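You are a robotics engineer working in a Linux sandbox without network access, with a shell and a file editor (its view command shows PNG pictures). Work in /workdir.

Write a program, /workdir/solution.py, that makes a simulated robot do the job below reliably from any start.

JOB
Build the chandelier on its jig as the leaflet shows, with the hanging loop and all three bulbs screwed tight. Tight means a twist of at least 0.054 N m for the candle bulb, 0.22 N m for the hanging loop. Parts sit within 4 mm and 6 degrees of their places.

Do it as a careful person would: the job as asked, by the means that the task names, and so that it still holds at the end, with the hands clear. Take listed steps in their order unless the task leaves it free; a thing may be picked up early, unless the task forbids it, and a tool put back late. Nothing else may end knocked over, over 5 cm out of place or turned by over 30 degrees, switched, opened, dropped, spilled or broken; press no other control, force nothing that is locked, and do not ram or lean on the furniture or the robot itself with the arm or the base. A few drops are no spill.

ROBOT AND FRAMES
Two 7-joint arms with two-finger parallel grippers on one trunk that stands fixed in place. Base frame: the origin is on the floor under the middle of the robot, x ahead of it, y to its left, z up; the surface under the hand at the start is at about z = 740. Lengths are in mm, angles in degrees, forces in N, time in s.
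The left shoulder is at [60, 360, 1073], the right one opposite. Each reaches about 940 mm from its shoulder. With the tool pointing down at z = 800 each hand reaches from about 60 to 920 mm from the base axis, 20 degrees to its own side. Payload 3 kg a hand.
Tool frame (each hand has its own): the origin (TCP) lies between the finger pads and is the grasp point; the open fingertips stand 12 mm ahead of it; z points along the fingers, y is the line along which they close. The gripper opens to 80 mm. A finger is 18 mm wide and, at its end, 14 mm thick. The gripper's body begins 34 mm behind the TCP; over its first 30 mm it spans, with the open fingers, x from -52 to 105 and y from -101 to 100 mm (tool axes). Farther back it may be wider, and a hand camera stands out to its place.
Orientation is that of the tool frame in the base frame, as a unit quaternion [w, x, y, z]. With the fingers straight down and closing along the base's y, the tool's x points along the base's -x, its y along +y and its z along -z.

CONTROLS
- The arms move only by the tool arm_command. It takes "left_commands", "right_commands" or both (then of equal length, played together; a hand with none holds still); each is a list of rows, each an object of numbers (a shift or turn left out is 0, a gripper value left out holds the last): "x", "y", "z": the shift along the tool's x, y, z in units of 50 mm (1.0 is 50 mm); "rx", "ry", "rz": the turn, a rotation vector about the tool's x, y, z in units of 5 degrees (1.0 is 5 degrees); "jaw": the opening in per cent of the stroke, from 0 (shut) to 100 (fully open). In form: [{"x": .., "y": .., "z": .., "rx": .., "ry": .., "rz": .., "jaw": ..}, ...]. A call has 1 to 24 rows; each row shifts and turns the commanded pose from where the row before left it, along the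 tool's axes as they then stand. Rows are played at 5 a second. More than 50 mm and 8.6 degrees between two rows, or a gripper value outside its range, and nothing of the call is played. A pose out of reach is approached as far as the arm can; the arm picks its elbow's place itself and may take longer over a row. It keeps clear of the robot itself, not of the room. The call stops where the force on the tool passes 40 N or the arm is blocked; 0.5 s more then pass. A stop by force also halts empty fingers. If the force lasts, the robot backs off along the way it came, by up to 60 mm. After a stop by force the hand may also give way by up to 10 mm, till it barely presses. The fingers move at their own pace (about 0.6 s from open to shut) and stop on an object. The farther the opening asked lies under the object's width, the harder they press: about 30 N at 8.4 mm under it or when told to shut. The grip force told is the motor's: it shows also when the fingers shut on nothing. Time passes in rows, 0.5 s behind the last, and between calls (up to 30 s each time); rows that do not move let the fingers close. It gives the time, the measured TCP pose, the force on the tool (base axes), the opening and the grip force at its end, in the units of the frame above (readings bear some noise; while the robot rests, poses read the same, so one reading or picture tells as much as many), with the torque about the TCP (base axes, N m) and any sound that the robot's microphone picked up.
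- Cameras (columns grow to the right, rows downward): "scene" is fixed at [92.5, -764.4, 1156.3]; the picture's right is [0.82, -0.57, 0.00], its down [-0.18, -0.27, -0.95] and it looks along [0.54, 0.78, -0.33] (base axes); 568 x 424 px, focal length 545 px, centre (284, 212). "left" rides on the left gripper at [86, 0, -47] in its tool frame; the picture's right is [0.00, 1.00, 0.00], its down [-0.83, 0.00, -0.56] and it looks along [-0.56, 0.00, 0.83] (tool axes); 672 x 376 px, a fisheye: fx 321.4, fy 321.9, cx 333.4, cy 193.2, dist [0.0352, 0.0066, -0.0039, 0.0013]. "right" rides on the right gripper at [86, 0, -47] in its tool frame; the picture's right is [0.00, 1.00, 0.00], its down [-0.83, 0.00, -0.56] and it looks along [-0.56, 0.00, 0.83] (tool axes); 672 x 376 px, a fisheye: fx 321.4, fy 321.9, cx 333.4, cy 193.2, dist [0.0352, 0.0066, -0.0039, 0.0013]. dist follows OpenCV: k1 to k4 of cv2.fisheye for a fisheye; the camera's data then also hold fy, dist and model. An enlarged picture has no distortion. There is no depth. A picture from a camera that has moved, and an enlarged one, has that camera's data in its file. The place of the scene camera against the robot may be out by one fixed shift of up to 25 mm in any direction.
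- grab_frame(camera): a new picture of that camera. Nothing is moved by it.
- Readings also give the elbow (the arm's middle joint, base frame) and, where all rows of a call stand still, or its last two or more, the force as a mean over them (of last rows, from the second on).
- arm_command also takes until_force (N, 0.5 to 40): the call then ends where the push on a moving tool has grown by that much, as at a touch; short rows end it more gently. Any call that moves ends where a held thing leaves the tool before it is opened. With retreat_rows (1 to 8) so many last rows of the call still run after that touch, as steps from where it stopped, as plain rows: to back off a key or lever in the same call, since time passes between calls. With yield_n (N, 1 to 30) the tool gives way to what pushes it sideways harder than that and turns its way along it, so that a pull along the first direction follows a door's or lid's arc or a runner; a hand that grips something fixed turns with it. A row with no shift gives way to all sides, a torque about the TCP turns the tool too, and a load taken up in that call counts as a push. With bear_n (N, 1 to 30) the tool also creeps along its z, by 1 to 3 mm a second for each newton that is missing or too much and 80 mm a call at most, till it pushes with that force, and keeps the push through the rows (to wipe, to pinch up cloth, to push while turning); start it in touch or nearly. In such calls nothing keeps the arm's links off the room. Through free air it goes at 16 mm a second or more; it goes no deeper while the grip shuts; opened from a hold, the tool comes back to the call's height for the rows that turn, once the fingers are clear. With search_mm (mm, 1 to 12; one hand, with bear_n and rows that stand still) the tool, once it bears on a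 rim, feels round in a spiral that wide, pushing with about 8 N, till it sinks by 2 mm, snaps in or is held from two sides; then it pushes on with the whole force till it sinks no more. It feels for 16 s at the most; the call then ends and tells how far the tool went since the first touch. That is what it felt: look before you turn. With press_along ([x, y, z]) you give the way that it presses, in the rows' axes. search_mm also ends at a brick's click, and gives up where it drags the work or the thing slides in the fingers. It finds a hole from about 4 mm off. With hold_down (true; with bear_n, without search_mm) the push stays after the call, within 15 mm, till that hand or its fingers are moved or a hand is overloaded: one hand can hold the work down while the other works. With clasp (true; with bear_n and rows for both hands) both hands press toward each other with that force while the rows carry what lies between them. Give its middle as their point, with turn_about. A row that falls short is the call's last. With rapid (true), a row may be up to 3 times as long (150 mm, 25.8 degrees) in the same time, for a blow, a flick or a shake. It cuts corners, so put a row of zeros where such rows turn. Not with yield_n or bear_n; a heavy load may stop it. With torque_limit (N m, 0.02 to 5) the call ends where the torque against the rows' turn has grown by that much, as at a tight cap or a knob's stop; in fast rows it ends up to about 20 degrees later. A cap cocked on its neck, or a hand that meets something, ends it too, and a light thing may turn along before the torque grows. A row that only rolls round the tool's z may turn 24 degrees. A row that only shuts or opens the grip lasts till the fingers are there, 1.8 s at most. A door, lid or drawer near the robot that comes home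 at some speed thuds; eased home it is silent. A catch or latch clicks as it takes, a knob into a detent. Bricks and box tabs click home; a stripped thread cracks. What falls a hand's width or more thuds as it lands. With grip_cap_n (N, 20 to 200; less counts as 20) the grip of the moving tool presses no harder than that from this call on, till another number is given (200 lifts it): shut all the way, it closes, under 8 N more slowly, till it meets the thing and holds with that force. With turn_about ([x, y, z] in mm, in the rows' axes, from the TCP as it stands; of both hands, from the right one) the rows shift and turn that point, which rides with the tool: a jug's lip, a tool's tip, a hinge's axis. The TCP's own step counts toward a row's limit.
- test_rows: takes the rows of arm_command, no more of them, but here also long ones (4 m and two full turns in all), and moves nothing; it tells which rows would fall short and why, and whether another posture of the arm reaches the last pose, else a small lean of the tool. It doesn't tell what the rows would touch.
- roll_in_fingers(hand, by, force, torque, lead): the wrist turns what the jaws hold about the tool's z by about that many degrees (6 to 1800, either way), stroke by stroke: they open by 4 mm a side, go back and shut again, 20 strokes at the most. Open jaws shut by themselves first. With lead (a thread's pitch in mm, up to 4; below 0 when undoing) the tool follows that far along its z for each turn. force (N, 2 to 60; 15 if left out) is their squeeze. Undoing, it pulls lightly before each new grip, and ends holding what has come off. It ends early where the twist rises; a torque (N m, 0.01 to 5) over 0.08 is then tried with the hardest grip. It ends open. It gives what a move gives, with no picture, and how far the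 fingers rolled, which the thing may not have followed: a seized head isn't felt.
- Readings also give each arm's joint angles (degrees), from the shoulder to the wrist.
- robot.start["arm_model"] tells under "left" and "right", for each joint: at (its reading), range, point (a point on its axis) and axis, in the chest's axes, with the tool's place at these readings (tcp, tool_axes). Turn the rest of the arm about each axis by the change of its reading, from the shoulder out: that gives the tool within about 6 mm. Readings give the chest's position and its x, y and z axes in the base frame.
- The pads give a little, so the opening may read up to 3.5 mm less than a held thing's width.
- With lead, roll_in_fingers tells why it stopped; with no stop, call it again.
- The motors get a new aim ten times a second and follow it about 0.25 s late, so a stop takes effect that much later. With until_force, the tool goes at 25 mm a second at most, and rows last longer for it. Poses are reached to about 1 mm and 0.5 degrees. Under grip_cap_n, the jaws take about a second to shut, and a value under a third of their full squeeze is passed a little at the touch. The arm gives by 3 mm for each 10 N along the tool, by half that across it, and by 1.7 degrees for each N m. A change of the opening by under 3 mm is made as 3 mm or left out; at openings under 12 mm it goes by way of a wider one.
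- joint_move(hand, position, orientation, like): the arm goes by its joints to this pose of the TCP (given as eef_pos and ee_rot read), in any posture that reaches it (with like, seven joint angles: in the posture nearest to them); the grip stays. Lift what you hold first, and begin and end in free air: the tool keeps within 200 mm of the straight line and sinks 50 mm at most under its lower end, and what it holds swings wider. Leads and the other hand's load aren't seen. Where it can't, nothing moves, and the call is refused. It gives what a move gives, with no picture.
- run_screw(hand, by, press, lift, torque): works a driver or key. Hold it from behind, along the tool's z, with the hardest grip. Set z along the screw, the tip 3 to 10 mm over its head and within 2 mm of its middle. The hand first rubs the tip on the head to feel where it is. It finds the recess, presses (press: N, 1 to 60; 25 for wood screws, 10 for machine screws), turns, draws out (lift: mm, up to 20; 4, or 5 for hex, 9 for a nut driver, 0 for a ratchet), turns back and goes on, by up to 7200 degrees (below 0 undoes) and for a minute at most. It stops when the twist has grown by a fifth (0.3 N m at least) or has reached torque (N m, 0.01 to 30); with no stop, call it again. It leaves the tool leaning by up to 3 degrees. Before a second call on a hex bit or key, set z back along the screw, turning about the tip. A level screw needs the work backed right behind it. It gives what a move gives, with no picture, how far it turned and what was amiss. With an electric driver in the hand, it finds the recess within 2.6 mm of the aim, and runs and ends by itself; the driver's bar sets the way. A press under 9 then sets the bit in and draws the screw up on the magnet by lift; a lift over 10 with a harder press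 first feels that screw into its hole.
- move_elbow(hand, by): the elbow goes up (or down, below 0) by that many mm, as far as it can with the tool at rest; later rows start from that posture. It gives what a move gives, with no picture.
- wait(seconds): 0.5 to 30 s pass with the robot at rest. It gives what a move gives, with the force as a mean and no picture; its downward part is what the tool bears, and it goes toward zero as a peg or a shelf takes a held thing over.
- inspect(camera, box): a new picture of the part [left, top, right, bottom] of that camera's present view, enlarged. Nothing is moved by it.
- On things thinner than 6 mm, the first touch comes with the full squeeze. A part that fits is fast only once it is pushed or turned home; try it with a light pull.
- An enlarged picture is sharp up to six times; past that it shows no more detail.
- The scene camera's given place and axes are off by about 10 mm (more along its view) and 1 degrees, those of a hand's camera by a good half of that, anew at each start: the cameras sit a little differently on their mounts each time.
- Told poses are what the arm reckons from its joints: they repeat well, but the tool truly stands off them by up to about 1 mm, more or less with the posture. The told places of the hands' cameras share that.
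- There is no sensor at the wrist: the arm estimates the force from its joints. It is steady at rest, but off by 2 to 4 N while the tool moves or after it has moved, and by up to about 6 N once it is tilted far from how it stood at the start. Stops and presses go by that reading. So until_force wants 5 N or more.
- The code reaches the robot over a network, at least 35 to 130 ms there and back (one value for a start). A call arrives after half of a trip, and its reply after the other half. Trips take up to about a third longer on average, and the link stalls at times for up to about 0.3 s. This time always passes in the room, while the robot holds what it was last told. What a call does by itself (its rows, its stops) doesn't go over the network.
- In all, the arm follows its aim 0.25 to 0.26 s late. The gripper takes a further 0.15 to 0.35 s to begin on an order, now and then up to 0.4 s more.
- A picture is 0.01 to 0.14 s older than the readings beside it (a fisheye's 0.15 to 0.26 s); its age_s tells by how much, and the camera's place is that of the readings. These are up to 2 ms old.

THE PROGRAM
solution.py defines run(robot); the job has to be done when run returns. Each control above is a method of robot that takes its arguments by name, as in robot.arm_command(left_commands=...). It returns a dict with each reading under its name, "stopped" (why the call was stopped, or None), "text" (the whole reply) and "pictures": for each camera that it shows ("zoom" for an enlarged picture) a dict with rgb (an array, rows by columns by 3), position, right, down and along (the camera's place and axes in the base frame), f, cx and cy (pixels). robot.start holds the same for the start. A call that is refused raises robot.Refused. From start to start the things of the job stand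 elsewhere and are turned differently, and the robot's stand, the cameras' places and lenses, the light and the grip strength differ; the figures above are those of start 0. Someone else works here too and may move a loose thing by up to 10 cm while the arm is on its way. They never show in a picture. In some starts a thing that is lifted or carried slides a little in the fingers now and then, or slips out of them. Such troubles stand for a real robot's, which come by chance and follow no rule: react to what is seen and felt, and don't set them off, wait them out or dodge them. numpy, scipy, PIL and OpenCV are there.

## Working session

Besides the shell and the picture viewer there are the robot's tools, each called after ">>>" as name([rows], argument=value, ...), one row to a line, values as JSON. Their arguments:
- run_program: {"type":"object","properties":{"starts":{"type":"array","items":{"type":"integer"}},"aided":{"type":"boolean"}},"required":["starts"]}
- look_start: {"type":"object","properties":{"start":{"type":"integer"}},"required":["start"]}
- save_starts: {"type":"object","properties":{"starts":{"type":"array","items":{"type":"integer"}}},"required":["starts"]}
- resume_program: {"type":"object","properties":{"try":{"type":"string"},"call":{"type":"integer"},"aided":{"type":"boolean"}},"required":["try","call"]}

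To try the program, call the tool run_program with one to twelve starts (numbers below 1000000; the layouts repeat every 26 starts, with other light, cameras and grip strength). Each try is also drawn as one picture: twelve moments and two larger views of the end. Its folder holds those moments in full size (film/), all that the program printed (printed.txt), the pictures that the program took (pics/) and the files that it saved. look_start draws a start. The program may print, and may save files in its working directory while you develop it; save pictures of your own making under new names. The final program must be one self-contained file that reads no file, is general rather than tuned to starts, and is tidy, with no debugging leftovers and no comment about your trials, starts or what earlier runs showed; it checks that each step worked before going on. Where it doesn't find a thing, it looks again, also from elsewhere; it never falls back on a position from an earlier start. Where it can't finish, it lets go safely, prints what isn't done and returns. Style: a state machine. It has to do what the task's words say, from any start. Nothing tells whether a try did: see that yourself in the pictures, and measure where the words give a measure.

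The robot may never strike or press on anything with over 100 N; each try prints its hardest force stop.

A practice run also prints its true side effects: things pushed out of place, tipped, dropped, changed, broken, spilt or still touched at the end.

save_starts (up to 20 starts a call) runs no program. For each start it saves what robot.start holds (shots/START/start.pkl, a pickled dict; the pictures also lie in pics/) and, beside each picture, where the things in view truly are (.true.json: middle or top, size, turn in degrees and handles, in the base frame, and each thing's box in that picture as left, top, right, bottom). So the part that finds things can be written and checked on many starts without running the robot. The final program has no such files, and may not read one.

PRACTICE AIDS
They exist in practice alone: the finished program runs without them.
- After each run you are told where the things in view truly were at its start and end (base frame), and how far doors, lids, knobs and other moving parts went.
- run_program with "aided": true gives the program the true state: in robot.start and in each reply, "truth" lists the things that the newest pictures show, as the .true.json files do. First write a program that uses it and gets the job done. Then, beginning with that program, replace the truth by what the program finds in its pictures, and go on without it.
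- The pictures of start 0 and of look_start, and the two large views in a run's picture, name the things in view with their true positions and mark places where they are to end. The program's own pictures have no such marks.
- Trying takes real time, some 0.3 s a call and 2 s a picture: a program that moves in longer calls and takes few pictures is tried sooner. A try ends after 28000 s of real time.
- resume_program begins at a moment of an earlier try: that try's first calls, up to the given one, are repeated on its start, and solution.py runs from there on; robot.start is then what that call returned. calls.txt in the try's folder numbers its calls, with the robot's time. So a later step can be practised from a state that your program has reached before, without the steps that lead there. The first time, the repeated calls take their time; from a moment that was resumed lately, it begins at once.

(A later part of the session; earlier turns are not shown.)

```bash
cd /workdir && sed -n 520,1000p solution.py
```

```text
    """Moves `guess` until the shape's outline lies on the edges in the views.

    `spread` holds the expected errors: shifts along and turns about the axes of `frame`.
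    `search` is how far off (mm) the guess may be in the first view. The score is the share of
    the outline that found an edge.
    """
    frame = frame or Pose(guess.p)
    spread = np.maximum(np.array(spread, float), 1e-3)
    local = frame.inverse() * guess
    change = np.zeros(6)

    def pose_at(six):
        return frame * small_pose(six) * local

    def slopes(view, points):
        uv = view.project(pose_at(change)(points))
        return uv, np.stack([(view.project(pose_at(change + 0.01 * e)(points)) - uv) / 0.01
                             for e in np.eye(6)], -1)

    def solve(rows, targets, weights):
        normal = rows.T @ (rows * weights[:, None]) + np.diag(spread ** -2.0)
        return np.linalg.solve(normal, rows.T @ (targets * weights) - change / spread ** 2)

    def outlines():
        seen = []
        for view in views:
            pixel = np.linalg.norm(view.pose.p - guess.p) / view.f
            points, normals = visible_outline(shape, pose_at(change), view, others,
                                              max(0.7, 2.5 * pixel))
            if len(points) >= 12:
                seen.append((view, points, normals, pixel))
        return seen

    if search:
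        for view, points, normals, pixel in outlines()[:1]:
            uv, slope = slopes(view, points)
            shift = best_shift(view, uv, normals, search / pixel)
            change += solve(slope.mean(0), shift, np.ones(2))
    score = 0.0
    for round_, reach in enumerate((9, 7, 5, 4, 3, 3, 2.5)):
        if round_ in (0, 2, 5):
            seen = outlines()
        if not seen:
            return Fit(guess, 0.0)
        rows, gaps, weights = [], [], []
        for view, points, normals, pixel in seen:
            uv, slope = slopes(view, points)
            gap, weight = nearest_edges(view, uv, normals, reach if pixel < 0.6 else 2 + reach / 5)
            rows.append(np.einsum("nij,ni->nj", slope, normals))
            gaps.append(gap)
            weights.append(weight)
        rows, gaps, weights = (np.concatenate(x) for x in (rows, gaps, weights))
        step = np.zeros(6)
        for _ in range(4):
            agree = 1 / (1 + ((gaps - rows @ step) / (0.35 * reach)) ** 2)
            step = solve(rows, gaps, 0.1 * weights * agree ** 2)
        change += step
        score = float(np.mean(weights * np.exp(-0.5 * ((gaps - rows @ step) / 1.3) ** 2)))
    return Fit(pose_at(change), score)


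class Match:
    """The best fit so far of a thing's shape to some views, out of several guesses."""

    def __init__(self, thing, views, others, frame=None):
        self.shape, self.views, self.others, self.frame = thing.shape, views, others, frame
        self.pose, self.score, self.merit = thing.pose, 0.0, 0.0

    def attempt(self, guesses, spread, search, handicap=0.0, enough=1.0):
        """Tries the guesses until the score is enough; to count they must make up the handicap."""
        for guess in guesses:
            if self.score >= enough:
                break
            frame = self.frame or Pose(guess(self.shape.middle))
            fit = fit_shape(self.shape, self.views, guess, spread, frame, self.others, search)
            if fit.score - handicap > self.merit:
                self.pose, self.score, self.merit = fit.pose, fit.score, fit.score - handicap
        return self


def nearest_views(views, point, count):
    """The views that show the point from nearest by; those with it near their edge come later."""
    def remoteness(view):
        return np.linalg.norm(view.pose.p - point) + 120 * (not view.shows(view.project(point), 25))

    return sorted((view for view in views if view.shows(view.project(point), -25)),
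                  key=remoteness)[:count]


@lru_cache(maxsize=2000)
def rough_outline(shape, direction, spacing):
    """The outline points and tangents that are seen from about this direction."""
    eye = shape.middle + 400 * unit(direction)
    points, tangents = shape.outline(eye, spacing)
    sight = points[:, None] + unit(eye - points)[:, None] * SIGHT_STEPS[:, None]
    keep = ~shape.hides(sight).any(1)
    return points[keep], tangents[keep]


def scan(shape, rests, places, views, step):
    """For each way of resting and each place, the share of the outline that lies on edges."""
    scores = np.zeros((len(rests), len(places)))
    tiles = np.unique(places[:, :2] // 80, axis=0, return_inverse=True)[1].ravel()
    for tile in np.unique(tiles):
        here = places[tiles == tile]
        middle = here.mean(0)
        nearest = nearest_views(views, middle, 6)
        for i, rest in enumerate(rests):
            found, sought, pose = 0.0, 20.0, rest.shifted(middle)
            for view in nearest:
                eye = pose.inverse()(view.pose.p) - shape.middle
                points, tangents = rough_outline(shape, tuple(np.round(8 * unit(eye))), 1.5 * step)
                uv = view.project(rest(points) + here[:, None])
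                blur = 0.6 * max(2, round(step * view.f / np.linalg.norm(view.pose.p - middle)))
                normals = picture_normals(view, pose, points, tangents)
                strength = view.edge_strength(uv, normals, blur)
                shown = view.shows(uv, 6)
                found += (shown * strength / (strength + 1.5)).sum(1)
                sought += shown.sum(1)
                if view is not nearest[0] and (found + 5 < 0.18 * sought).all():
                    break
            scores[i, tiles == tile] = found / sought
    return scores


# ---------------------------------------------------------------------------------------------
# Arms
# ---------------------------------------------------------------------------------------------

UPPER_ARM, FOREARM, WRIST_OFFSET, HAND_LENGTH = 326.6, 392.8, 88.0, 207.0
FULL_SPAN, STROKE, ELBOW_ROOM = 712.0, 80.0, 75.0
ROLL_RANGE, MOST_SWIVEL, LONGEST_HOP = (-203.0, 113.0), 22.0, 18.0
CAMERA = Pose((86, 0, -47), rot_y(-34.15) @ rot_z(90))
PIXELS_PER_MM = 5.0
ROW_KEYS = ("x", "y", "z", "rx", "ry", "rz")

Posture = namedtuple("Posture", "elbow wrist axes span bend roll")


def stack(poses):
    return np.array([pose.p for pose in poses]), np.array([pose.R for pose in poses])


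@lru_cache(maxsize=None)
def hand_surface(width):
    """Points on the gripper, in the tool's frame."""
    return np.concatenate([GRIPPER.surface(11), fingers(width).surface(5) + 2 * UP])


def steps_along(start, waypoints, shift=45.0, swing=8.0):
    """The poses that follow `start` on the way through the waypoints, closely enough for rows."""
    steps = []
    for goal in waypoints:
        size = max(np.linalg.norm(goal.p - start.p) / shift,
                   np.linalg.norm(turn_of(goal.R @ start.R.T)) / swing)
        count = max(1, math.ceil(size - 1e-6))
        steps += [start.toward(goal, (i + 1) / count) for i in range(count)]
        start = goal
    return steps


def hops_along(start, postures):
    """The postures, thinned out so that each joint move is short and keeps to its way."""
    hops = [start]
    for before, angles in zip([start, *postures], postures):
        if abs(angles - hops[-1]).max() > LONGEST_HOP and before is not hops[-1]:
            hops.append(before)
    return hops[1:] + postures[-1:]


class Linkage:
    """An arm's joints. Rows move them as little as they can, which lets the elbow drift."""

    def __init__(self, model, chest):
        self.at, (self.low, self.high) = vec(*model["at"]), np.transpose(model["range"]) * 1.0
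        self.low[5] = 0.0
        self.points, self.axes = chest(model["point"]), unit(model["axis"]) @ chest.R.T
        self.tool = chest * Pose(model["tcp"], np.transpose(model["tool_axes"]))
        self.wall = np.inf

    def chain(self, angles):
        """The tool's pose, and a point and the direction of each joint's axis."""
        pose, points, axes = Pose(), [], []
        turns = turn(self.axes * (angles - self.at)[:, None])
        for rotation, point, axis in zip(turns, self.points, self.axes):
            points.append(pose(point))
            axes.append(pose.R @ axis)
            pose = pose * Pose().turned(rotation, point)
        return pose * self.tool, np.array(points), np.array(axes)

    def slack(self, angles):
        """How far the joints are from their ends, and the elbow from the wall."""
        elbow = self.chain(angles)[1][3]
        return min(*(angles - self.low), *(self.high - angles), (self.wall - elbow[1]) / 4)

    def reaching(self, angles, goal, swivel=None):
        """The angles after a short step to the goal; with `swivel`, the third joint ends there."""
        for _ in range(3):
            tool, points, axes = self.chain(angles)
            slopes = np.r_[np.cross(axes, tool.p - points).T / 1000, axes.T]
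            error = np.r_[np.degrees(goal.p - tool.p) / 1000, turn_of(goal.R @ tool.R.T)]
            if swivel is not None:
                slopes, error = np.r_[slopes, np.eye(7)[2:3]], np.r_[error, swivel - angles[2]]
            angles = angles + np.linalg.lstsq(slopes, error, rcond=None)[0]
        return angles

    def leg(self, angles, steps):
        """The angles at as many of the steps as can be taken before the elbow has to be raised."""
        least, widest = min(0, self.slack(angles) - 2), max(MOST_SWIVEL, abs(angles[2]) + 10)
        postures = []
        for pose in steps:
            angles = self.reaching(angles, pose)
            if self.slack(angles) < least or (postures and abs(angles[2]) > widest):
                break
            postures.append(angles)
        return postures

    def raising(self, angles):
        """The angles by which the elbow goes back up, as far as it may, with the tool at rest."""
        tool, least, postures = self.chain(angles)[0], min(8, self.slack(angles)), []
        for swivel in np.linspace(angles[2], 0, int(abs(angles[2]) / 2))[1:]:
            before, angles = angles, self.reaching(angles, tool, swivel)
            if self.slack(angles) < least or abs(angles - before).max() > LONGEST_HOP:
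                break
            postures.append(angles)
        return postures

    def follows(self, angles, steps):
        """The angles at the end of the steps, with the elbow raised after each leg, or None."""
        while steps:
            leg = self.leg(angles, steps)
            if not leg:
                return None
            angles, steps = [*leg, *self.raising(leg[-1])][-1], steps[len(leg):]
        return angles


class Arm:
    """One arm with its gripper and its camera. Both arms share the latest readings."""

    def __init__(self, robot, name, readings):
        self.robot, self.name, self.readings = robot, name, readings
        self.side = 1 if name == "left" else -1
        chest = Pose(readings["chest position"], np.array(readings["chest axes"]).T)
        self.linkage = Linkage(readings["arm_model"][name], chest)
        self.shoulder = self.linkage.points[0]
        self.fisheye = readings["pictures"][name]
        self.mount, self.bias = Pose(), np.zeros(3)
        self.aim = self.pose
        self.load = self.grip = self.held_width = None
        self.parked = self.calibrated = False
        self.lane = (-np.inf, np.inf)
        self.trying, self.failures = None, []

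    def read(self, what):
        return np.array(self.readings[f"{self.name}_{what}"], float)

    @property
    def pose(self):
        w, x, y, z = self.read("ee_rot")
        return Pose(self.read("eef_pos") - self.bias, Rotation.from_quat([x, y, z, w]).as_matrix())

    @property
    def angles(self):
        return self.read("joint angles")

    @property
    def width(self):
        return float(self.read("grip_width"))

    def take(self, part):
        self.load, self.grip, self.held_width = part, self.pose.inverse() * part.pose, self.width

    def squeezes(self):
        return self.read("finger_force") > 5

    def holds(self):
        return self.squeezes() and self.width > max(self.held_width - 8, 0.5 * self.held_width)

    def surface(self):
        """Points on the gripper and on what it holds, in the tool's frame."""
        held = [self.grip(self.load.shape.surface(6))] if self.load else []
        return np.concatenate([hand_surface(round(self.width)), *held])

    def posture(self, places, rotations):
        """How the arm stands, elbow up, for arrays of tool places and orientations."""
        along = rotations[:, :, 2]
        flange = places - HAND_LENGTH * along
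        back = across(self.shoulder - flange, along)
        for _ in range(5):
            wrist = flange + WRIST_OFFSET * back
            span = np.linalg.norm(wrist - self.shoulder, axis=1, keepdims=True)
            out = (wrist - self.shoulder) / span
            upward = across(UP, out)
            foot = (UPPER_ARM ** 2 - FOREARM ** 2 + span ** 2) / (2 * span)
            rise = np.sqrt(np.maximum(UPPER_ARM ** 2 - foot ** 2, 0))
            elbow = self.shoulder + foot * out + rise * upward
            line = unit(wrist - elbow)
            forearm = 0.978 * line - 0.21 * across(upward, line)
            back = across(0.25 * back - forearm, along)
        bend = np.degrees(np.arctan2(-(forearm * back).sum(1), (forearm * along).sum(1)))
        x, y = ((back * rotations[:, :, i]).sum(1) for i in (0, 1))
        roll = wrap(self.side * np.degrees(np.arctan2(y, x)) + 45) - 45
        hinge = self.side * np.cross(back, along)
        axes = np.stack([np.cross(hinge, forearm), hinge, forearm], 1)
        return Posture(elbow, wrist, axes, span[:, 0], bend, roll)

    def strain(self, poses):
        """For each tool pose a cost that grows toward the joints' limits.

        At their very edge it is too high to plan with, yet finite; past them it is infinite.
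        """
        elbow, _, _, span, bend, roll = self.posture(*stack(poses))
        slack = np.min([(FULL_SPAN - span) / 25, (span - 230) / 60,
                        (self.linkage.wall - elbow[:, 1]) / 20,
                        (bend - 5) / 15, (165 - bend) / 20,
                        (roll - ROLL_RANGE[0]) / 15, (ROLL_RANGE[1] - roll) / 15], 0)
        return np.select([slack < -0.12, slack < 0], [np.inf, 1000.0],
                         3 * np.exp(-np.abs(slack)) + span / 1000)

    def misgivings(self, poses):
        """For each tool pose a cost for being like those at which a step has failed."""
        places, rotations = stack(poses)
        return sum(6.0 * ((np.linalg.norm(places - failed.p, axis=1) < 25)
                          & ((rotations * failed.R).sum((1, 2)) > 2.8)) for failed in self.failures)

    def call(self, control, **arguments):
        reply = getattr(self.robot, control)(**arguments)
        self.readings.update({key: value for key, value in reply.items() if key != "pictures"})
        return reply

    def rows(self, waypoints, shift, swing):
        poses = [self.aim, *steps_along(self.aim, waypoints, shift, swing)]
        steps = [before.inverse() * after for before, after in zip(poses, poses[1:])]
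        return [dict(zip(ROW_KEYS, np.r_[step.p / 50, turn_of(step.R) / 5].tolist()))
                for step in steps]

    def play(self, rows, **options):
        """Plays rows; returns why they were stopped, if they were."""
        for first in range(0, len(rows), 24):
            commands = {f"{self.name}_commands": rows[first:first + 24]}
            stopped = self.call("arm_command", **commands, **options)["stopped"]
            if stopped:
                return stopped
        return None

    def reaches(self, waypoints):
        rows = self.rows(waypoints, 1000.0, 40.0)
        if len(rows) > 24:
            rows = self.rows(waypoints[::-math.ceil(len(rows) / 20)][::-1], 1000.0, 60.0)
        reply = self.robot.test_rows(**{f"{self.name}_commands": rows})
        return "fall short" not in reply["text"]

    def feel(self, *waypoints, shift=45.0, swing=8.0, **options):
        """Moves through the waypoints; returns why the move was stopped, if it was."""
        stopped = self.play(self.rows(waypoints, shift, swing), **options)
        strayed = np.linalg.norm(self.pose.p - waypoints[-1].p) > 3
        twisted = np.linalg.norm(turn_of(self.pose.R @ waypoints[-1].R.T)) > 2
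        self.aim = self.pose if stopped or strayed or twisted else waypoints[-1]
        return stopped

    def move(self, *waypoints, **options):
        """Moves through the waypoints, and makes sure that the last one is reached."""
        for way in (waypoints, waypoints[-1:]):
            stopped = self.feel(*way, **options)
            error = np.linalg.norm(self.pose.p - way[-1].p)
            if stopped or error > 15:
                break
            if error < 6:
                return
        raise StepFailed(f"the {self.name} arm did not get through: {stopped or 'out of reach'}")

    def move_joints(self, postures):
        """Goes through these joint angles, in short hops."""
        error = self.pose * self.linkage.chain(self.angles)[0].inverse()
        for angles in hops_along(self.angles, postures):
            pose = error * self.linkage.chain(angles)[0]
            x, y, z, w = Rotation.from_matrix(pose.R).as_quat().tolist()
            self.call("joint_move", hand=self.name, position=(pose.p + self.bias).tolist(),
                      orientation=[w, x, y, z], like=angles.tolist())
            self.aim = self.pose

    def follow(self, steps):
        """Takes the steps leg by leg, and raises the elbow after each leg where that is allowed."""
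        while steps:
            count = len(self.linkage.leg(self.angles, steps))
            if not count:
                raise StepFailed(f"the {self.name} arm is at the end of its reach")
            self.move(*steps[:count])
            steps = steps[count:]
            with suppress(self.robot.Refused):
                self.move_joints(self.linkage.raising(self.angles))

    def settle(self, seconds=0.5):
        self.call("wait", seconds=seconds)

    def jaw(self, width, **options):
        self.play([{"jaw": float(np.clip(100 * width / STROKE, 0, 100))}], **options)

    def shut_on(self, width):
        """Shuts the fingers; tells whether they have got something of this width."""
        for _ in range(3):
            self.jaw(0)
            if self.squeezes():
                return abs(self.width + 1 - width) < 4.5
        return False

    def view(self, data):
        return View(data, self.mount, self.pose, self.width, self.bias)

    def frame(self):
        return self.view(self.call("grab_frame", camera=self.name)["pictures"][self.name])

    def zoom(self, points, margin):
        """An enlarged picture of these points and of `margin` mm around them."""
        lens = Lens(self.fisheye, self.pose * CAMERA * self.mount)
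        uv = lens.project(points)
        distance = np.linalg.norm(np.mean(points, 0) - lens.pose.p)
        border = margin * lens.f / distance
        middle = (uv.min(0) + uv.max(0)) / 2
        half = np.maximum((uv.max(0) - uv.min(0)) / 2 + border, 30)
        low, high = np.clip(middle - half, 0, lens.size - 40), np.clip(middle + half, 40, lens.size)
        box = [int(value) for value in (*low, *high)]
        data = self.call("inspect", camera=self.name, box=box)["pictures"]["zoom"]
        return self.view(shrunk(data, min(1.0, PIXELS_PER_MM * distance / data["f"])))


# ---------------------------------------------------------------------------------------------
# Keeping clear of things
# ---------------------------------------------------------------------------------------------

TIGHT = 40.0
KEYED_PARTS, TURNED_PARTS = ("hub", "arm"), ("hub", "arm", "loop")


class Thing:
    """Something on the table or in a hand, with its shape and its last known pose."""

    def __init__(self, kind, pose, shape=None):
        self.kind, self.pose = kind, pose
        self.shape = shape or SHAPES[kind]

    def surface(self, spacing):
        return self.pose(self.shape.surface(spacing))

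    def seen_at(self, pose):
        """Takes on a measured pose; how a round part is turned about its axis cannot be seen."""
        unspun = Pose(pose.p, aligning(self.pose.axis, pose.axis) @ self.pose.R)
        self.pose = pose if self.kind in TURNED_PARTS else unspun


class Relief:
    """The height of what stands over each spot of the table, widened by several margins."""
    CELL, CORNER, SIZE = 2.0, vec(0, -1000), (650, 1000)
    MARGINS, COSTS = (2.5, 5, 9, 14, 22), (np.inf, TIGHT, 5, 1.5, 0.5, 0)
    LINK = FOREARM_LINK.surface(14)[~FOREARM_LINK.hides(FOREARM_LINK.surface(14))]

    def __init__(self, table, clouds):
        self.table = table
        self.height = np.zeros(self.SIZE, np.float32)
        for cloud in clouds:
            np.maximum.at(self.height.ravel(), self.cells(cloud), cloud[:, 2])
        self.widened = {}

    def cells(self, points):
        index = [((points[..., i] - self.CORNER[i]) / self.CELL + 0.5).astype(int) for i in (0, 1)]
        return np.ravel_multi_index(index, self.SIZE, mode="clip")

    def widen(self, margin):
        if margin not in self.widened:
            line = np.arange(-int(margin / self.CELL), int(margin / self.CELL) + 1) * self.CELL
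            disc = (np.hypot(*np.meshgrid(line, line)) <= margin + 0.5).astype(np.uint8)
            self.widened[margin] = cv2.dilate(self.height, disc).ravel() + 0.6 * margin
        return self.widened[margin]

    def over(self, points, margin):
        return self.widen(margin)[self.cells(points)]

    def swept(self, arm, poses, surface):
        """The hand's points and those of wrist and forearm, for each of the tool poses."""
        places, rotations = stack(poses)
```

```bash
cd /workdir && sed -n 1000,1450p solution.py
```

```text
        places, rotations = stack(poses)
        posture = arm.posture(places, rotations)
        hand = surface @ rotations.transpose(0, 2, 1) + places[:, None]
        return np.concatenate([hand, self.LINK @ posture.axes + posture.wrist[:, None]], 1)

    def crowding(self, arm, poses, surface):
        """For each tool pose a cost that grows near things. Straight up from it is free, too."""
        costs = arm.strain(poses)
        able = np.flatnonzero(np.isfinite(costs))
        if len(able):
            points = self.swept(arm, [poses[i] for i in able], surface)
            cells, heights = self.cells(points), points[..., 2].astype(np.float32)
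            free = sum((self.widen(margin)[cells] < heights).all(1) for margin in self.MARGINS)
            costs[able] += np.array(self.COSTS)[free]
            gap = np.clip(0.15 * (np.linalg.norm(surface, axis=1) - 50), 0.5, None)
            grounded = (heights[:, :len(surface)] < self.table + gap).any(1)
            astray = ((points[..., 1] < arm.lane[0]) | (points[..., 1] > arm.lane[1])).any(1)
            costs[able[grounded | astray]] = np.inf
        return costs + arm.misgivings(poses)

    def lifts(self, arm, poses, surface, margin):
        """How far each tool pose has to rise to pass over everything."""
        points = self.swept(arm, poses, surface)
        ground = np.maximum(self.over(points, margin), self.table + margin)
        return (ground - points[..., 2]).max(1)


def lean_and_azimuth(arm, pose, roll=None):
    """Splits a tool orientation; the azimuth is the one that the wrist's last joint can take."""
    lean = aligning(-UP, pose.axis)
    azimuth = bearing((lean.T @ pose.R)[:, 0])
    roll = arm.posture(*stack([pose])).roll[0] if roll is None else roll
    near = 180 + wrap(bearing(arm.shoulder - pose.p) - 180) + arm.side * roll
    return vec(*turn_of(lean), near + wrap(azimuth - near))


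def upper_hull(values):
    """The lowest line over the values that rises once and then falls."""
    return np.minimum(np.maximum.accumulate(values), np.maximum.accumulate(values[::-1])[::-1])


def detours(arm, first, last):
    """Stations between two states of the hand (place, lean, azimuth); direct ones come first."""
    def drawn_in(state, by):
        return np.r_[state[:3] + by * heading(bearing(arm.shoulder - state[:3])), state[3:]]

    for pull in (0, 60, 140, -100):
        yield [drawn_in(first, pull), drawn_in(last, pull)]
    middle, sideways = (first + last)[:3] / 2, heading(bearing(last - first) + 90)
    for bow, turned in product((0, 150, -150), (last, first)):
        yield [np.r_[middle + bow * sideways, turned[3:]]]


def routes(arm, goal, relief):
    """Ways that rise, pass over all things and end straight above the goal; best first."""
    start, surface = arm.aim, arm.surface()
    first = np.r_[start.p, lean_and_azimuth(arm, start, arm.angles[6])]
    last = np.r_[goal.p, lean_and_azimuth(arm, goal)]
    for margin, stations in product((22, 14, 9), detours(arm, first, last)):
        states = [first]
        for station in (*stations, last):
            step = station - states[-1]
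            count = math.ceil(max(np.linalg.norm(step[:2]) / 14, np.linalg.norm(step[3:]) / 4))
            states += list(np.linspace(states[-1], station, count + 1)[1:])
        poses = [Pose(s[:3], turn(s[3:6]) @ tool_rotation(s[6])) for s in states + [last]]
        lifts = np.maximum(relief.lifts(arm, poses, surface, margin), 0)
        heights = upper_hull(np.array([pose.p[2] for pose in poses]) + lifts)
        heights = ndimage.maximum_filter1d(heights, 3)
        poses = [Pose((*pose.p[:2], z), pose.R) for pose, z in zip(poses, heights)]
        if np.isfinite(arm.strain(poses[1:])).all():
            yield [poses[0], *poses[:-1:2], poses[-1], poses[-1]]


# ---------------------------------------------------------------------------------------------
# The workshop: what is known of the table, and safe travel over it
# ---------------------------------------------------------------------------------------------

TABLE = 740.0
UNSEEN_HEIGHT, TALLEST_PART = 275.0, 112.0
PARKING_OFFSET, WALL_OFFSET = 470.0, 635.0
EASY_ANGLES, EASY_HEIGHT = (10, -30, 0, 125, 0, 85, 0), TABLE + 480
FIXTURES = ("jig", "rack", "strip", "leaflet")


class Seat:
    """A part's place in the chandelier.

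    `offset` is the part's pose on its host, `depth` how far it slides on to get there, and
    `thread` how far it is screwed on from there. `home` is the seat's place as long as
    nothing has shifted within its play.
    """

    def __init__(self, kind, host, offset, depth, thread=0.0):
        self.kind, self.host, self.offset = kind, host, offset
        self.depth, self.thread = depth, thread
        self.part, self.done = None, False
        self.home = self.base.pose(offset.p)

    @property
    def base(self):
        return self.host.thing if isinstance(self.host, Seat) else self.host

    @property
    def goal(self):
        goal = self.base.pose * self.offset
        return Pose((*goal.p[:2], self.home[2]), goal.R)

    @property
    def thing(self):
        """The part that sits here, or a likeness of the one to come."""
        return self.part or Thing(self.kind, self.goal)

    def upright(self, pose):
        """The pose, set straight along the seat's axis."""
        return Pose(pose.p, aligning(pose.axis, self.goal.axis) @ pose.R)

    def bears(self, pose):
        """Whether a part in this pose is all the way down."""
        x, y, z = self.goal.inverse()(pose.p)
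        return math.hypot(x, y) < 12 and -3.2 < z + self.thread < (2.5 if self.thread else 3.2)


def leaflet_steps(jig):
    """All seats in the order of the leaflet; of three alike, the farthest comes first."""
    def on_top(kind, host, height, top, thread=0.0):
        return Seat(kind, host, Pose(UP * (height + thread)), top - height - thread, thread)

    hub = Seat("hub", jig, Pose(), NEST_TOP - HUB_FOOT)
    outward = Pose((POCKET_RADIUS + ARM_SPAN, 0, 22.5))
    arms = [Seat("arm", hub, Pose(R=rot_z(yaw)) * outward, 20) for yaw in (0, 120, 240)]
    arms.sort(key=lambda seat: -seat.goal.p[0])
    stem = [on_top(kind, hub, height, STEM_TOP)
            for kind, height in (("cover", 72), ("column", 102), ("collar", 177))]
    loop = on_top("loop", hub, 200, STEM_TOP, 9.3)
    cups = [on_top("cup", arm, POST_SEAT, POST_TOP) for arm in arms]
    sleeves = [on_top("sleeve", arm, POST_SEAT + 4, POST_TOP) for arm in arms]
    bulbs = [on_top("bulb", arm, 99, POST_TOP, 8) for arm in arms]
    shades = [on_top("shade", cup, 3.5, 109) for cup in cups]
    return [hub, *arms, *stem, loop, *cups, *sleeves, *bulbs, *shades]


class Workshop:
    def __init__(self, robot):
        readings = dict(robot.start)
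        self.arms = [Arm(robot, name, readings) for name in HANDS]
        self.things, self.seats = [], []
        self.jig = self.area = None
        self.floor = TABLE + UNSEEN_HEIGHT

    def set_jig(self, pose):
        self.jig = Thing("jig", pose)
        self.things = [self.jig, Thing("hub", pose)]
        left, right = self.arms
        wall = max(left.shoulder[1] + 125, pose.p[1] + WALL_OFFSET)
        left.lane = (self.parking(right).p[1] + 125, wall)
        left.linkage.wall = wall - ELBOW_ROOM
        right.lane = (-np.inf, self.parking(left).p[1] - 125)

    def lay_out(self):
        """Sets what follows from the survey: the seats and the table's extent."""
        self.seats = leaflet_steps(self.jig)
        self.seats[0].part, self.seats[0].done = self.of_kind("hub")[0], True
        self.floor = TABLE + TALLEST_PART
        places = np.array([thing.pose.p[:2] for thing in self.things])
        self.area = np.c_[places.min(0) + 25, places.max(0) - 25]

    def other(self, arm):
        return self.arms[1 - self.arms.index(arm)]

    def holder(self):
        return next((arm for arm in self.arms if arm.load), None)

    def next_seat(self):
        return next((seat for seat in self.seats if not seat.done), None)

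    def unseat(self, part):
        for seat in self.seats:
            if seat.part is part:
                seat.part, seat.done = None, False

    def of_kind(self, kind):
        return [thing for thing in self.things if thing.kind == kind]

    def standing(self, *without):
        held = [arm.load for arm in self.arms]
        return [thing for thing in self.things if thing not in without and thing not in held]

    def loose(self):
        seated = [seat.part for seat in self.seats]
        return [thing for thing in self.standing(*seated) if thing.kind not in FIXTURES]

    def movable(self):
        """The loose parts, and the hub as long as it bears nothing."""
        seated = [seat.part for seat in self.seats if seat.part]
        return self.loose() + (seated if len(seated) == 1 else [])

    def around(self, thing):
        """The shapes and poses of the things that may hide this one."""
        held = [(arm.load.shape, arm.pose * arm.grip) for arm in self.arms
                if arm.load and arm.load is not thing]
        return held + [(other.shape, other.pose) for other in self.standing(thing)]

    def is_bare(self, places):
        """Whether no known thing takes up the table at these places."""
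        clouds = [thing.surface(2.5) for thing in self.standing()]
        low = [cloud if thing.kind == "leaflet" else cloud[cloud[:, 2] < TABLE + 20]
               for thing, cloud in zip(self.standing(), clouds)]
        return Relief(TABLE, low).over(places, 2.5) < TABLE

    def relief(self, *extra):
        return Relief(self.floor, [*(thing.surface(2.5) for thing in self.standing()), *extra])

    def headroom(self, arm, pose):
        """How far the hand has to stay above this pose to be well clear of all things."""
        return max(0.0, self.relief().lifts(arm, [pose], arm.surface(), 22)[0])

    def parking(self, arm):
        aside = self.jig.pose.p[1] + PARKING_OFFSET * arm.side if self.jig else 300 * arm.side
        return Pose((400, aside, TABLE + 340), tool_rotation(180))

    def park(self, arm):
        if not arm.parked:
            self.fly(arm, self.parking(arm))
            arm.parked = True

    def set_opening(self, arm, width):
        """Lifts the empty hand clear of all things, and sets its fingers there."""
        self.park(self.other(arm))
        if headroom := self.headroom(arm, arm.aim):
            arm.move(arm.aim.shifted(UP * headroom))
        arm.jaw(width)

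    def travel(self, arm, goal):
        """Takes the hand over all things to the goal, with the other hand out of the way."""
        self.park(self.other(arm))
        self.fly(arm, goal)

    def way_to(self, arm, goal):
        """The steps of a way that the arm can follow, and that ends straight above the goal."""
        other = self.other(arm)
        for way in islice(routes(arm, goal, self.relief(other.pose(other.surface()))), 10):
            steps, descent = steps_along(arm.aim, way), steps_along(way[-1], [goal])
            angles = arm.linkage.follows(arm.angles, steps)
            if angles is not None and arm.linkage.follows(angles, descent) is not None:
                if arm.reaches([*way, goal]):
                    return steps
        return None

    def unwind(self, arm):
        """Takes an arm that is cramped straight up, and from there to an easy posture."""
        rises = np.arange(EASY_HEIGHT - arm.aim.p[2], 0, -40)
        ways = (steps_along(arm.aim, [arm.aim.shifted(UP * rise)]) for rise in rises)
        steps = next(filter(arm.reaches, ways), [])
        arm.follow(steps[:len(arm.linkage.leg(arm.angles, steps))])
        postures = list(np.linspace(arm.angles, EASY_ANGLES, 40))
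        poses = [arm.linkage.chain(angles)[0] for angles in postures]
        if self.relief().lifts(arm, poses, arm.surface(), 14).max() < 0:
            with suppress(arm.robot.Refused):
                arm.move_joints(postures)

    def fly(self, arm, goal):
        steps = self.way_to(arm, goal)
        if steps is None and not arm.parked and np.isfinite(arm.strain([goal])[0]):
            self.unwind(arm)
            steps = self.way_to(arm, goal)
        if steps is None:
            arm.failures.append(goal)
            raise StepFailed(f"no way for the {arm.name} arm")
        arm.parked = False
        arm.follow(steps)
        near = goal.shifted(UP * min(70, steps[-1].p[2] - goal.p[2]))
        arm.move(near, *(near.toward(goal, share) for share in (0.4, 0.7, 0.9, 1, 1)))


# ---------------------------------------------------------------------------------------------
# Finding the jig and calibrating the cameras on it
# ---------------------------------------------------------------------------------------------

HUB_MARKS = np.array([(*corner, HUB_TOP) for corner in HEXAGON.polygon] + [(0, 0, STEM_TOP)])
CALIBRATION_STANCES = ((50, 15), (0, -8), (0, 22), (-50, 5), (-90, 30), (-140, 15), (-180, 34))
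ROUGH_SPREAD = (12, 12, 12, 2, 2, 2)
LOOKOUTS = ((380, -30), (260, -30), (380, -280), (380, 60))


def grid(xs, ys, step):
    lines = np.arange(*xs, step), np.arange(*ys, step), [TABLE]
    return np.stack(np.meshgrid(*lines), -1).reshape(-1, 3)


def stance_over(arm, point, height, azimuth, tilt):
    """A tool pose, `height` over the table, that looks at the point; it leans as far as it must."""
    about = np.cross(UP, heading(bearing(arm.shoulder - point)))
    for lean in (0, 8, 16, 24, 32):
        rotation = turn(lean * about) @ tool_rotation(azimuth, tilt)
        camera = Pose(R=rotation) * CAMERA
        distance = (point[2] - TABLE - height - camera.p[2]) / camera.axis[2]
        stance = Pose(point - distance * camera.axis - camera.p, rotation)
        if camera.axis[2] < -0.6 and arm.strain([stance])[0] < 2.5:
            return stance
    return None


def visit(shop, arm, point, height, azimuth, tilt):
    """Points the camera at the point, if the arm can; tells whether it does."""
    stance = stance_over(arm, point, height, azimuth, tilt)
    if stance is None:
        return False
    try:
        shop.travel(arm, stance.shifted(UP * shop.headroom(arm, stance)))
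    except (StepFailed, arm.robot.Refused):
        return False
    arm.settle()
    return True


def best_match(shape, rests, places, views, step, spread):
    scores = scan(shape, rests, places, views, step)
    rest, place = np.unravel_index(scores.argmax(), scores.shape)
    guess = rests[rest].shifted(places[place])
    return fit_shape(shape, views, guess, spread, search=step)


def find_jig(shop):
    arm = shop.arms[1]
    rests = [Pose(R=rot_z(yaw)) for yaw in range(-88, 90, 8)]
    places = grid((330, 850), (-330, 330), 6)
    for lookout in (None, *LOOKOUTS):
        if lookout:
            shop.travel(arm, Pose((*lookout, TABLE + 350), tool_rotation(180)))
        views = [arm.frame()]
        fit = best_match(SHAPES["jig with hub"], rests, places, views, 6, [6, 6, 6, 1, 1, 5])
        if fit.score > 0.6:
            return shop.set_jig(fit.pose)
    raise CannotFinish("the jig was not found")


def pad_marks(frames, width):
    """The outer front corners of the dark finger pads: their places, and where they are seen."""
    view = frames[0]
    picture = np.max([frame.rgb.mean(2, np.float32) for frame in frames], 0)
    corners = np.array([(9.2, side * (width / 2 + 9.5), 10.2) for side in (-1, 1)])
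    ahead, outward = np.mgrid[-17:17:0.1, -17:17:0.1]
    seen = []
    for corner in corners:
        offsets = np.stack([0 * ahead, np.sign(corner[1]) * outward, ahead], -1)
        uv = view.project(view.tool(corner + offsets))
        front, flank = np.gradient(ndimage.gaussian_filter(sample(picture, uv), 3.5))
        response = (np.maximum(ndimage.uniform_filter1d(flank, 90, 0, origin=44), 0) ** 0.5
                    * np.maximum(ndimage.uniform_filter1d(front, 60, 1, origin=29), 0))
        response[np.hypot(ahead, outward) > 8] = 0
        seen.append(uv[np.unravel_index(response.argmax(), response.shape)])
    return view, view.tool(corners), np.array(seen)


def rough_mount(views, hub):
    """The camera's shift along its view that lets the jig's outline fit best."""
    def score(mount):
        for view in views:
            view.pose = view.told * mount
        return sum(fit_shape(SHAPES["jig with hub"], [view], hub, ROUGH_SPREAD, search=30).score
                   for view in views)

    return max((Pose(UP * depth) for depth in (0, -11, 11, -22, 22)), key=score)


def adjust(views, mount, hub, shape, spread, search=0.0, pads=None):
    """The camera's mount and the hub's pose that agree best with all the views."""
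    marks = []
    for view in views:
        view.pose = view.told * mount
        fit = fit_shape(shape, [view], hub, spread, search=search)
        if fit.score > 0.45:
            marks.append((view, view.project(fit.pose(HUB_MARKS))))
    if len(marks) < 4:
        raise StepFailed("too few good views of the jig")

    def gaps(change):
        moved = hub * small_pose(change[6:])
        found = [turn_of(moved.R)[:2]]
        pairs = [(view, moved(HUB_MARKS), seen) for view, seen in marks]
        for view, points, seen in pairs + ([pads] if pads else []):
            view.pose = view.told * mount * small_pose(change[:6])
            found.append((view.project(points) - seen).ravel() * 300 / view.f)
        return np.concatenate(found)

    change = least_squares(gaps, np.zeros(12), loss="soft_l1").x
    return mount * small_pose(change[:6]), hub * small_pose(change[6:])


def facing_pockets(hub, views):
    """The hub's pose, turned so that its x points along a pocket."""
    def brightness(pose):
        pockets = pose([POCKET_RADIUS * heading(a) + HUB_TOP * UP for a in (0, 120, 240)])
        return sum(float(sample(view.rgb, view.project(pockets)).sum()) for view in views)

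    return min((hub * Pose(R=rot_z(yaw)) for yaw in (0, 180)), key=brightness)


def calibrate(shop, arm):
    """Finds how the camera sits on the hand, and how far the arm's readings are off."""
    hub, views, frames = shop.jig.pose, [], []
    for azimuth, tilt in CALIBRATION_STANCES:
        if visit(shop, arm, hub((0, 0, 110)), 320, 180 + arm.side * azimuth, tilt):
            views.append(arm.zoom(hub(HUB_MARKS), 45))
            frames.append(arm.frame())
    mount = rough_mount(views[:3], hub)
    mount, hub = adjust(views, mount, hub, SHAPES["jig with hub"], ROUGH_SPREAD, 30)
    for _ in range(2):
        frames[0].pose = frames[0].told * mount
        mount, hub = adjust(views, mount, hub, SHAPES["hub in jig"], [2, 2, 2, 0.5, 0.5, 0.5],
                            pads=pad_marks(frames, arm.width))
    hub = facing_pockets(hub, views)
    if not shop.other(arm).calibrated:
        shop.set_jig(Pose((*hub.p[:2], TABLE), rot_z(bearing(hub.R[:, 0]))))
    error = hub.p - shop.jig.pose.p
    arm.mount, arm.bias, arm.calibrated = mount, arm.bias + error, True
    arm.aim = arm.pose
    for frame in frames:
        frame.pose, frame.tool = (frame.told * mount).shifted(-error), frame.tool.shifted(-error)
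    return frames


# ---------------------------------------------------------------------------------------------
# Finding the parts and what else stands on the table
# ---------------------------------------------------------------------------------------------

# How a thing looks: how many there are, its material and a point that shows it, its ways of
# resting (as laid out, and after a fall), how finely it is searched for, and the least score.
Look = namedtuple("Look", "count material probe laid fallen step sure", defaults=(3, 0.47))


def turned_round(tipped, step, span=360):
    return [rot_z(yaw) @ tipped for yaw in range(-span // 2, span // 2, step)]


UPRIGHT, TIPPED = [np.eye(3)], turned_round(rot_y(90), 10, 180)
LOOKS = {
    "leaflet": Look(1, None, (0, 0, 0), turned_round(np.eye(3), 2, 64), [], 9, 0.55),
    "hub": Look(1, "black", (0, 0, HUB_TOP), turned_round(np.eye(3), 6, 60), []),
    "arm": Look(3, "black", (0, 0, 70), turned_round(np.eye(3), 20),
                turned_round(rot_x(90), 8) + turned_round(rot_x(-90), 8), 4, 0.35),
    "strip": Look(1, "wood", (0, 0, 15), turned_round(np.eye(3), 5, 180), [], 5),
    "cover": Look(1, "black", (0, 0, 16), UPRIGHT, []),
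    "cup": Look(3, "brass", (19, 0, 2), UPRIGHT, []),
    "collar": Look(1, "brass", (0, 0, 12), UPRIGHT, TIPPED),
    "column": Look(1, "black", (0, 0, 37), UPRIGHT, TIPPED),
    "loop": Look(1, "black", (0, 0, 16), turned_round(rot_y(107), 15), UPRIGHT),
    "bulb": Look(3, "white", (0, 0, 42), turned_round(rot_y(95), 15), []),
    "sleeve": Look(3, "cream", (0, 0, 25), UPRIGHT, TIPPED),
    "shade": Look(3, "cream", (0, 0, 55), UPRIGHT, TIPPED, 3, 0.42),
}
```

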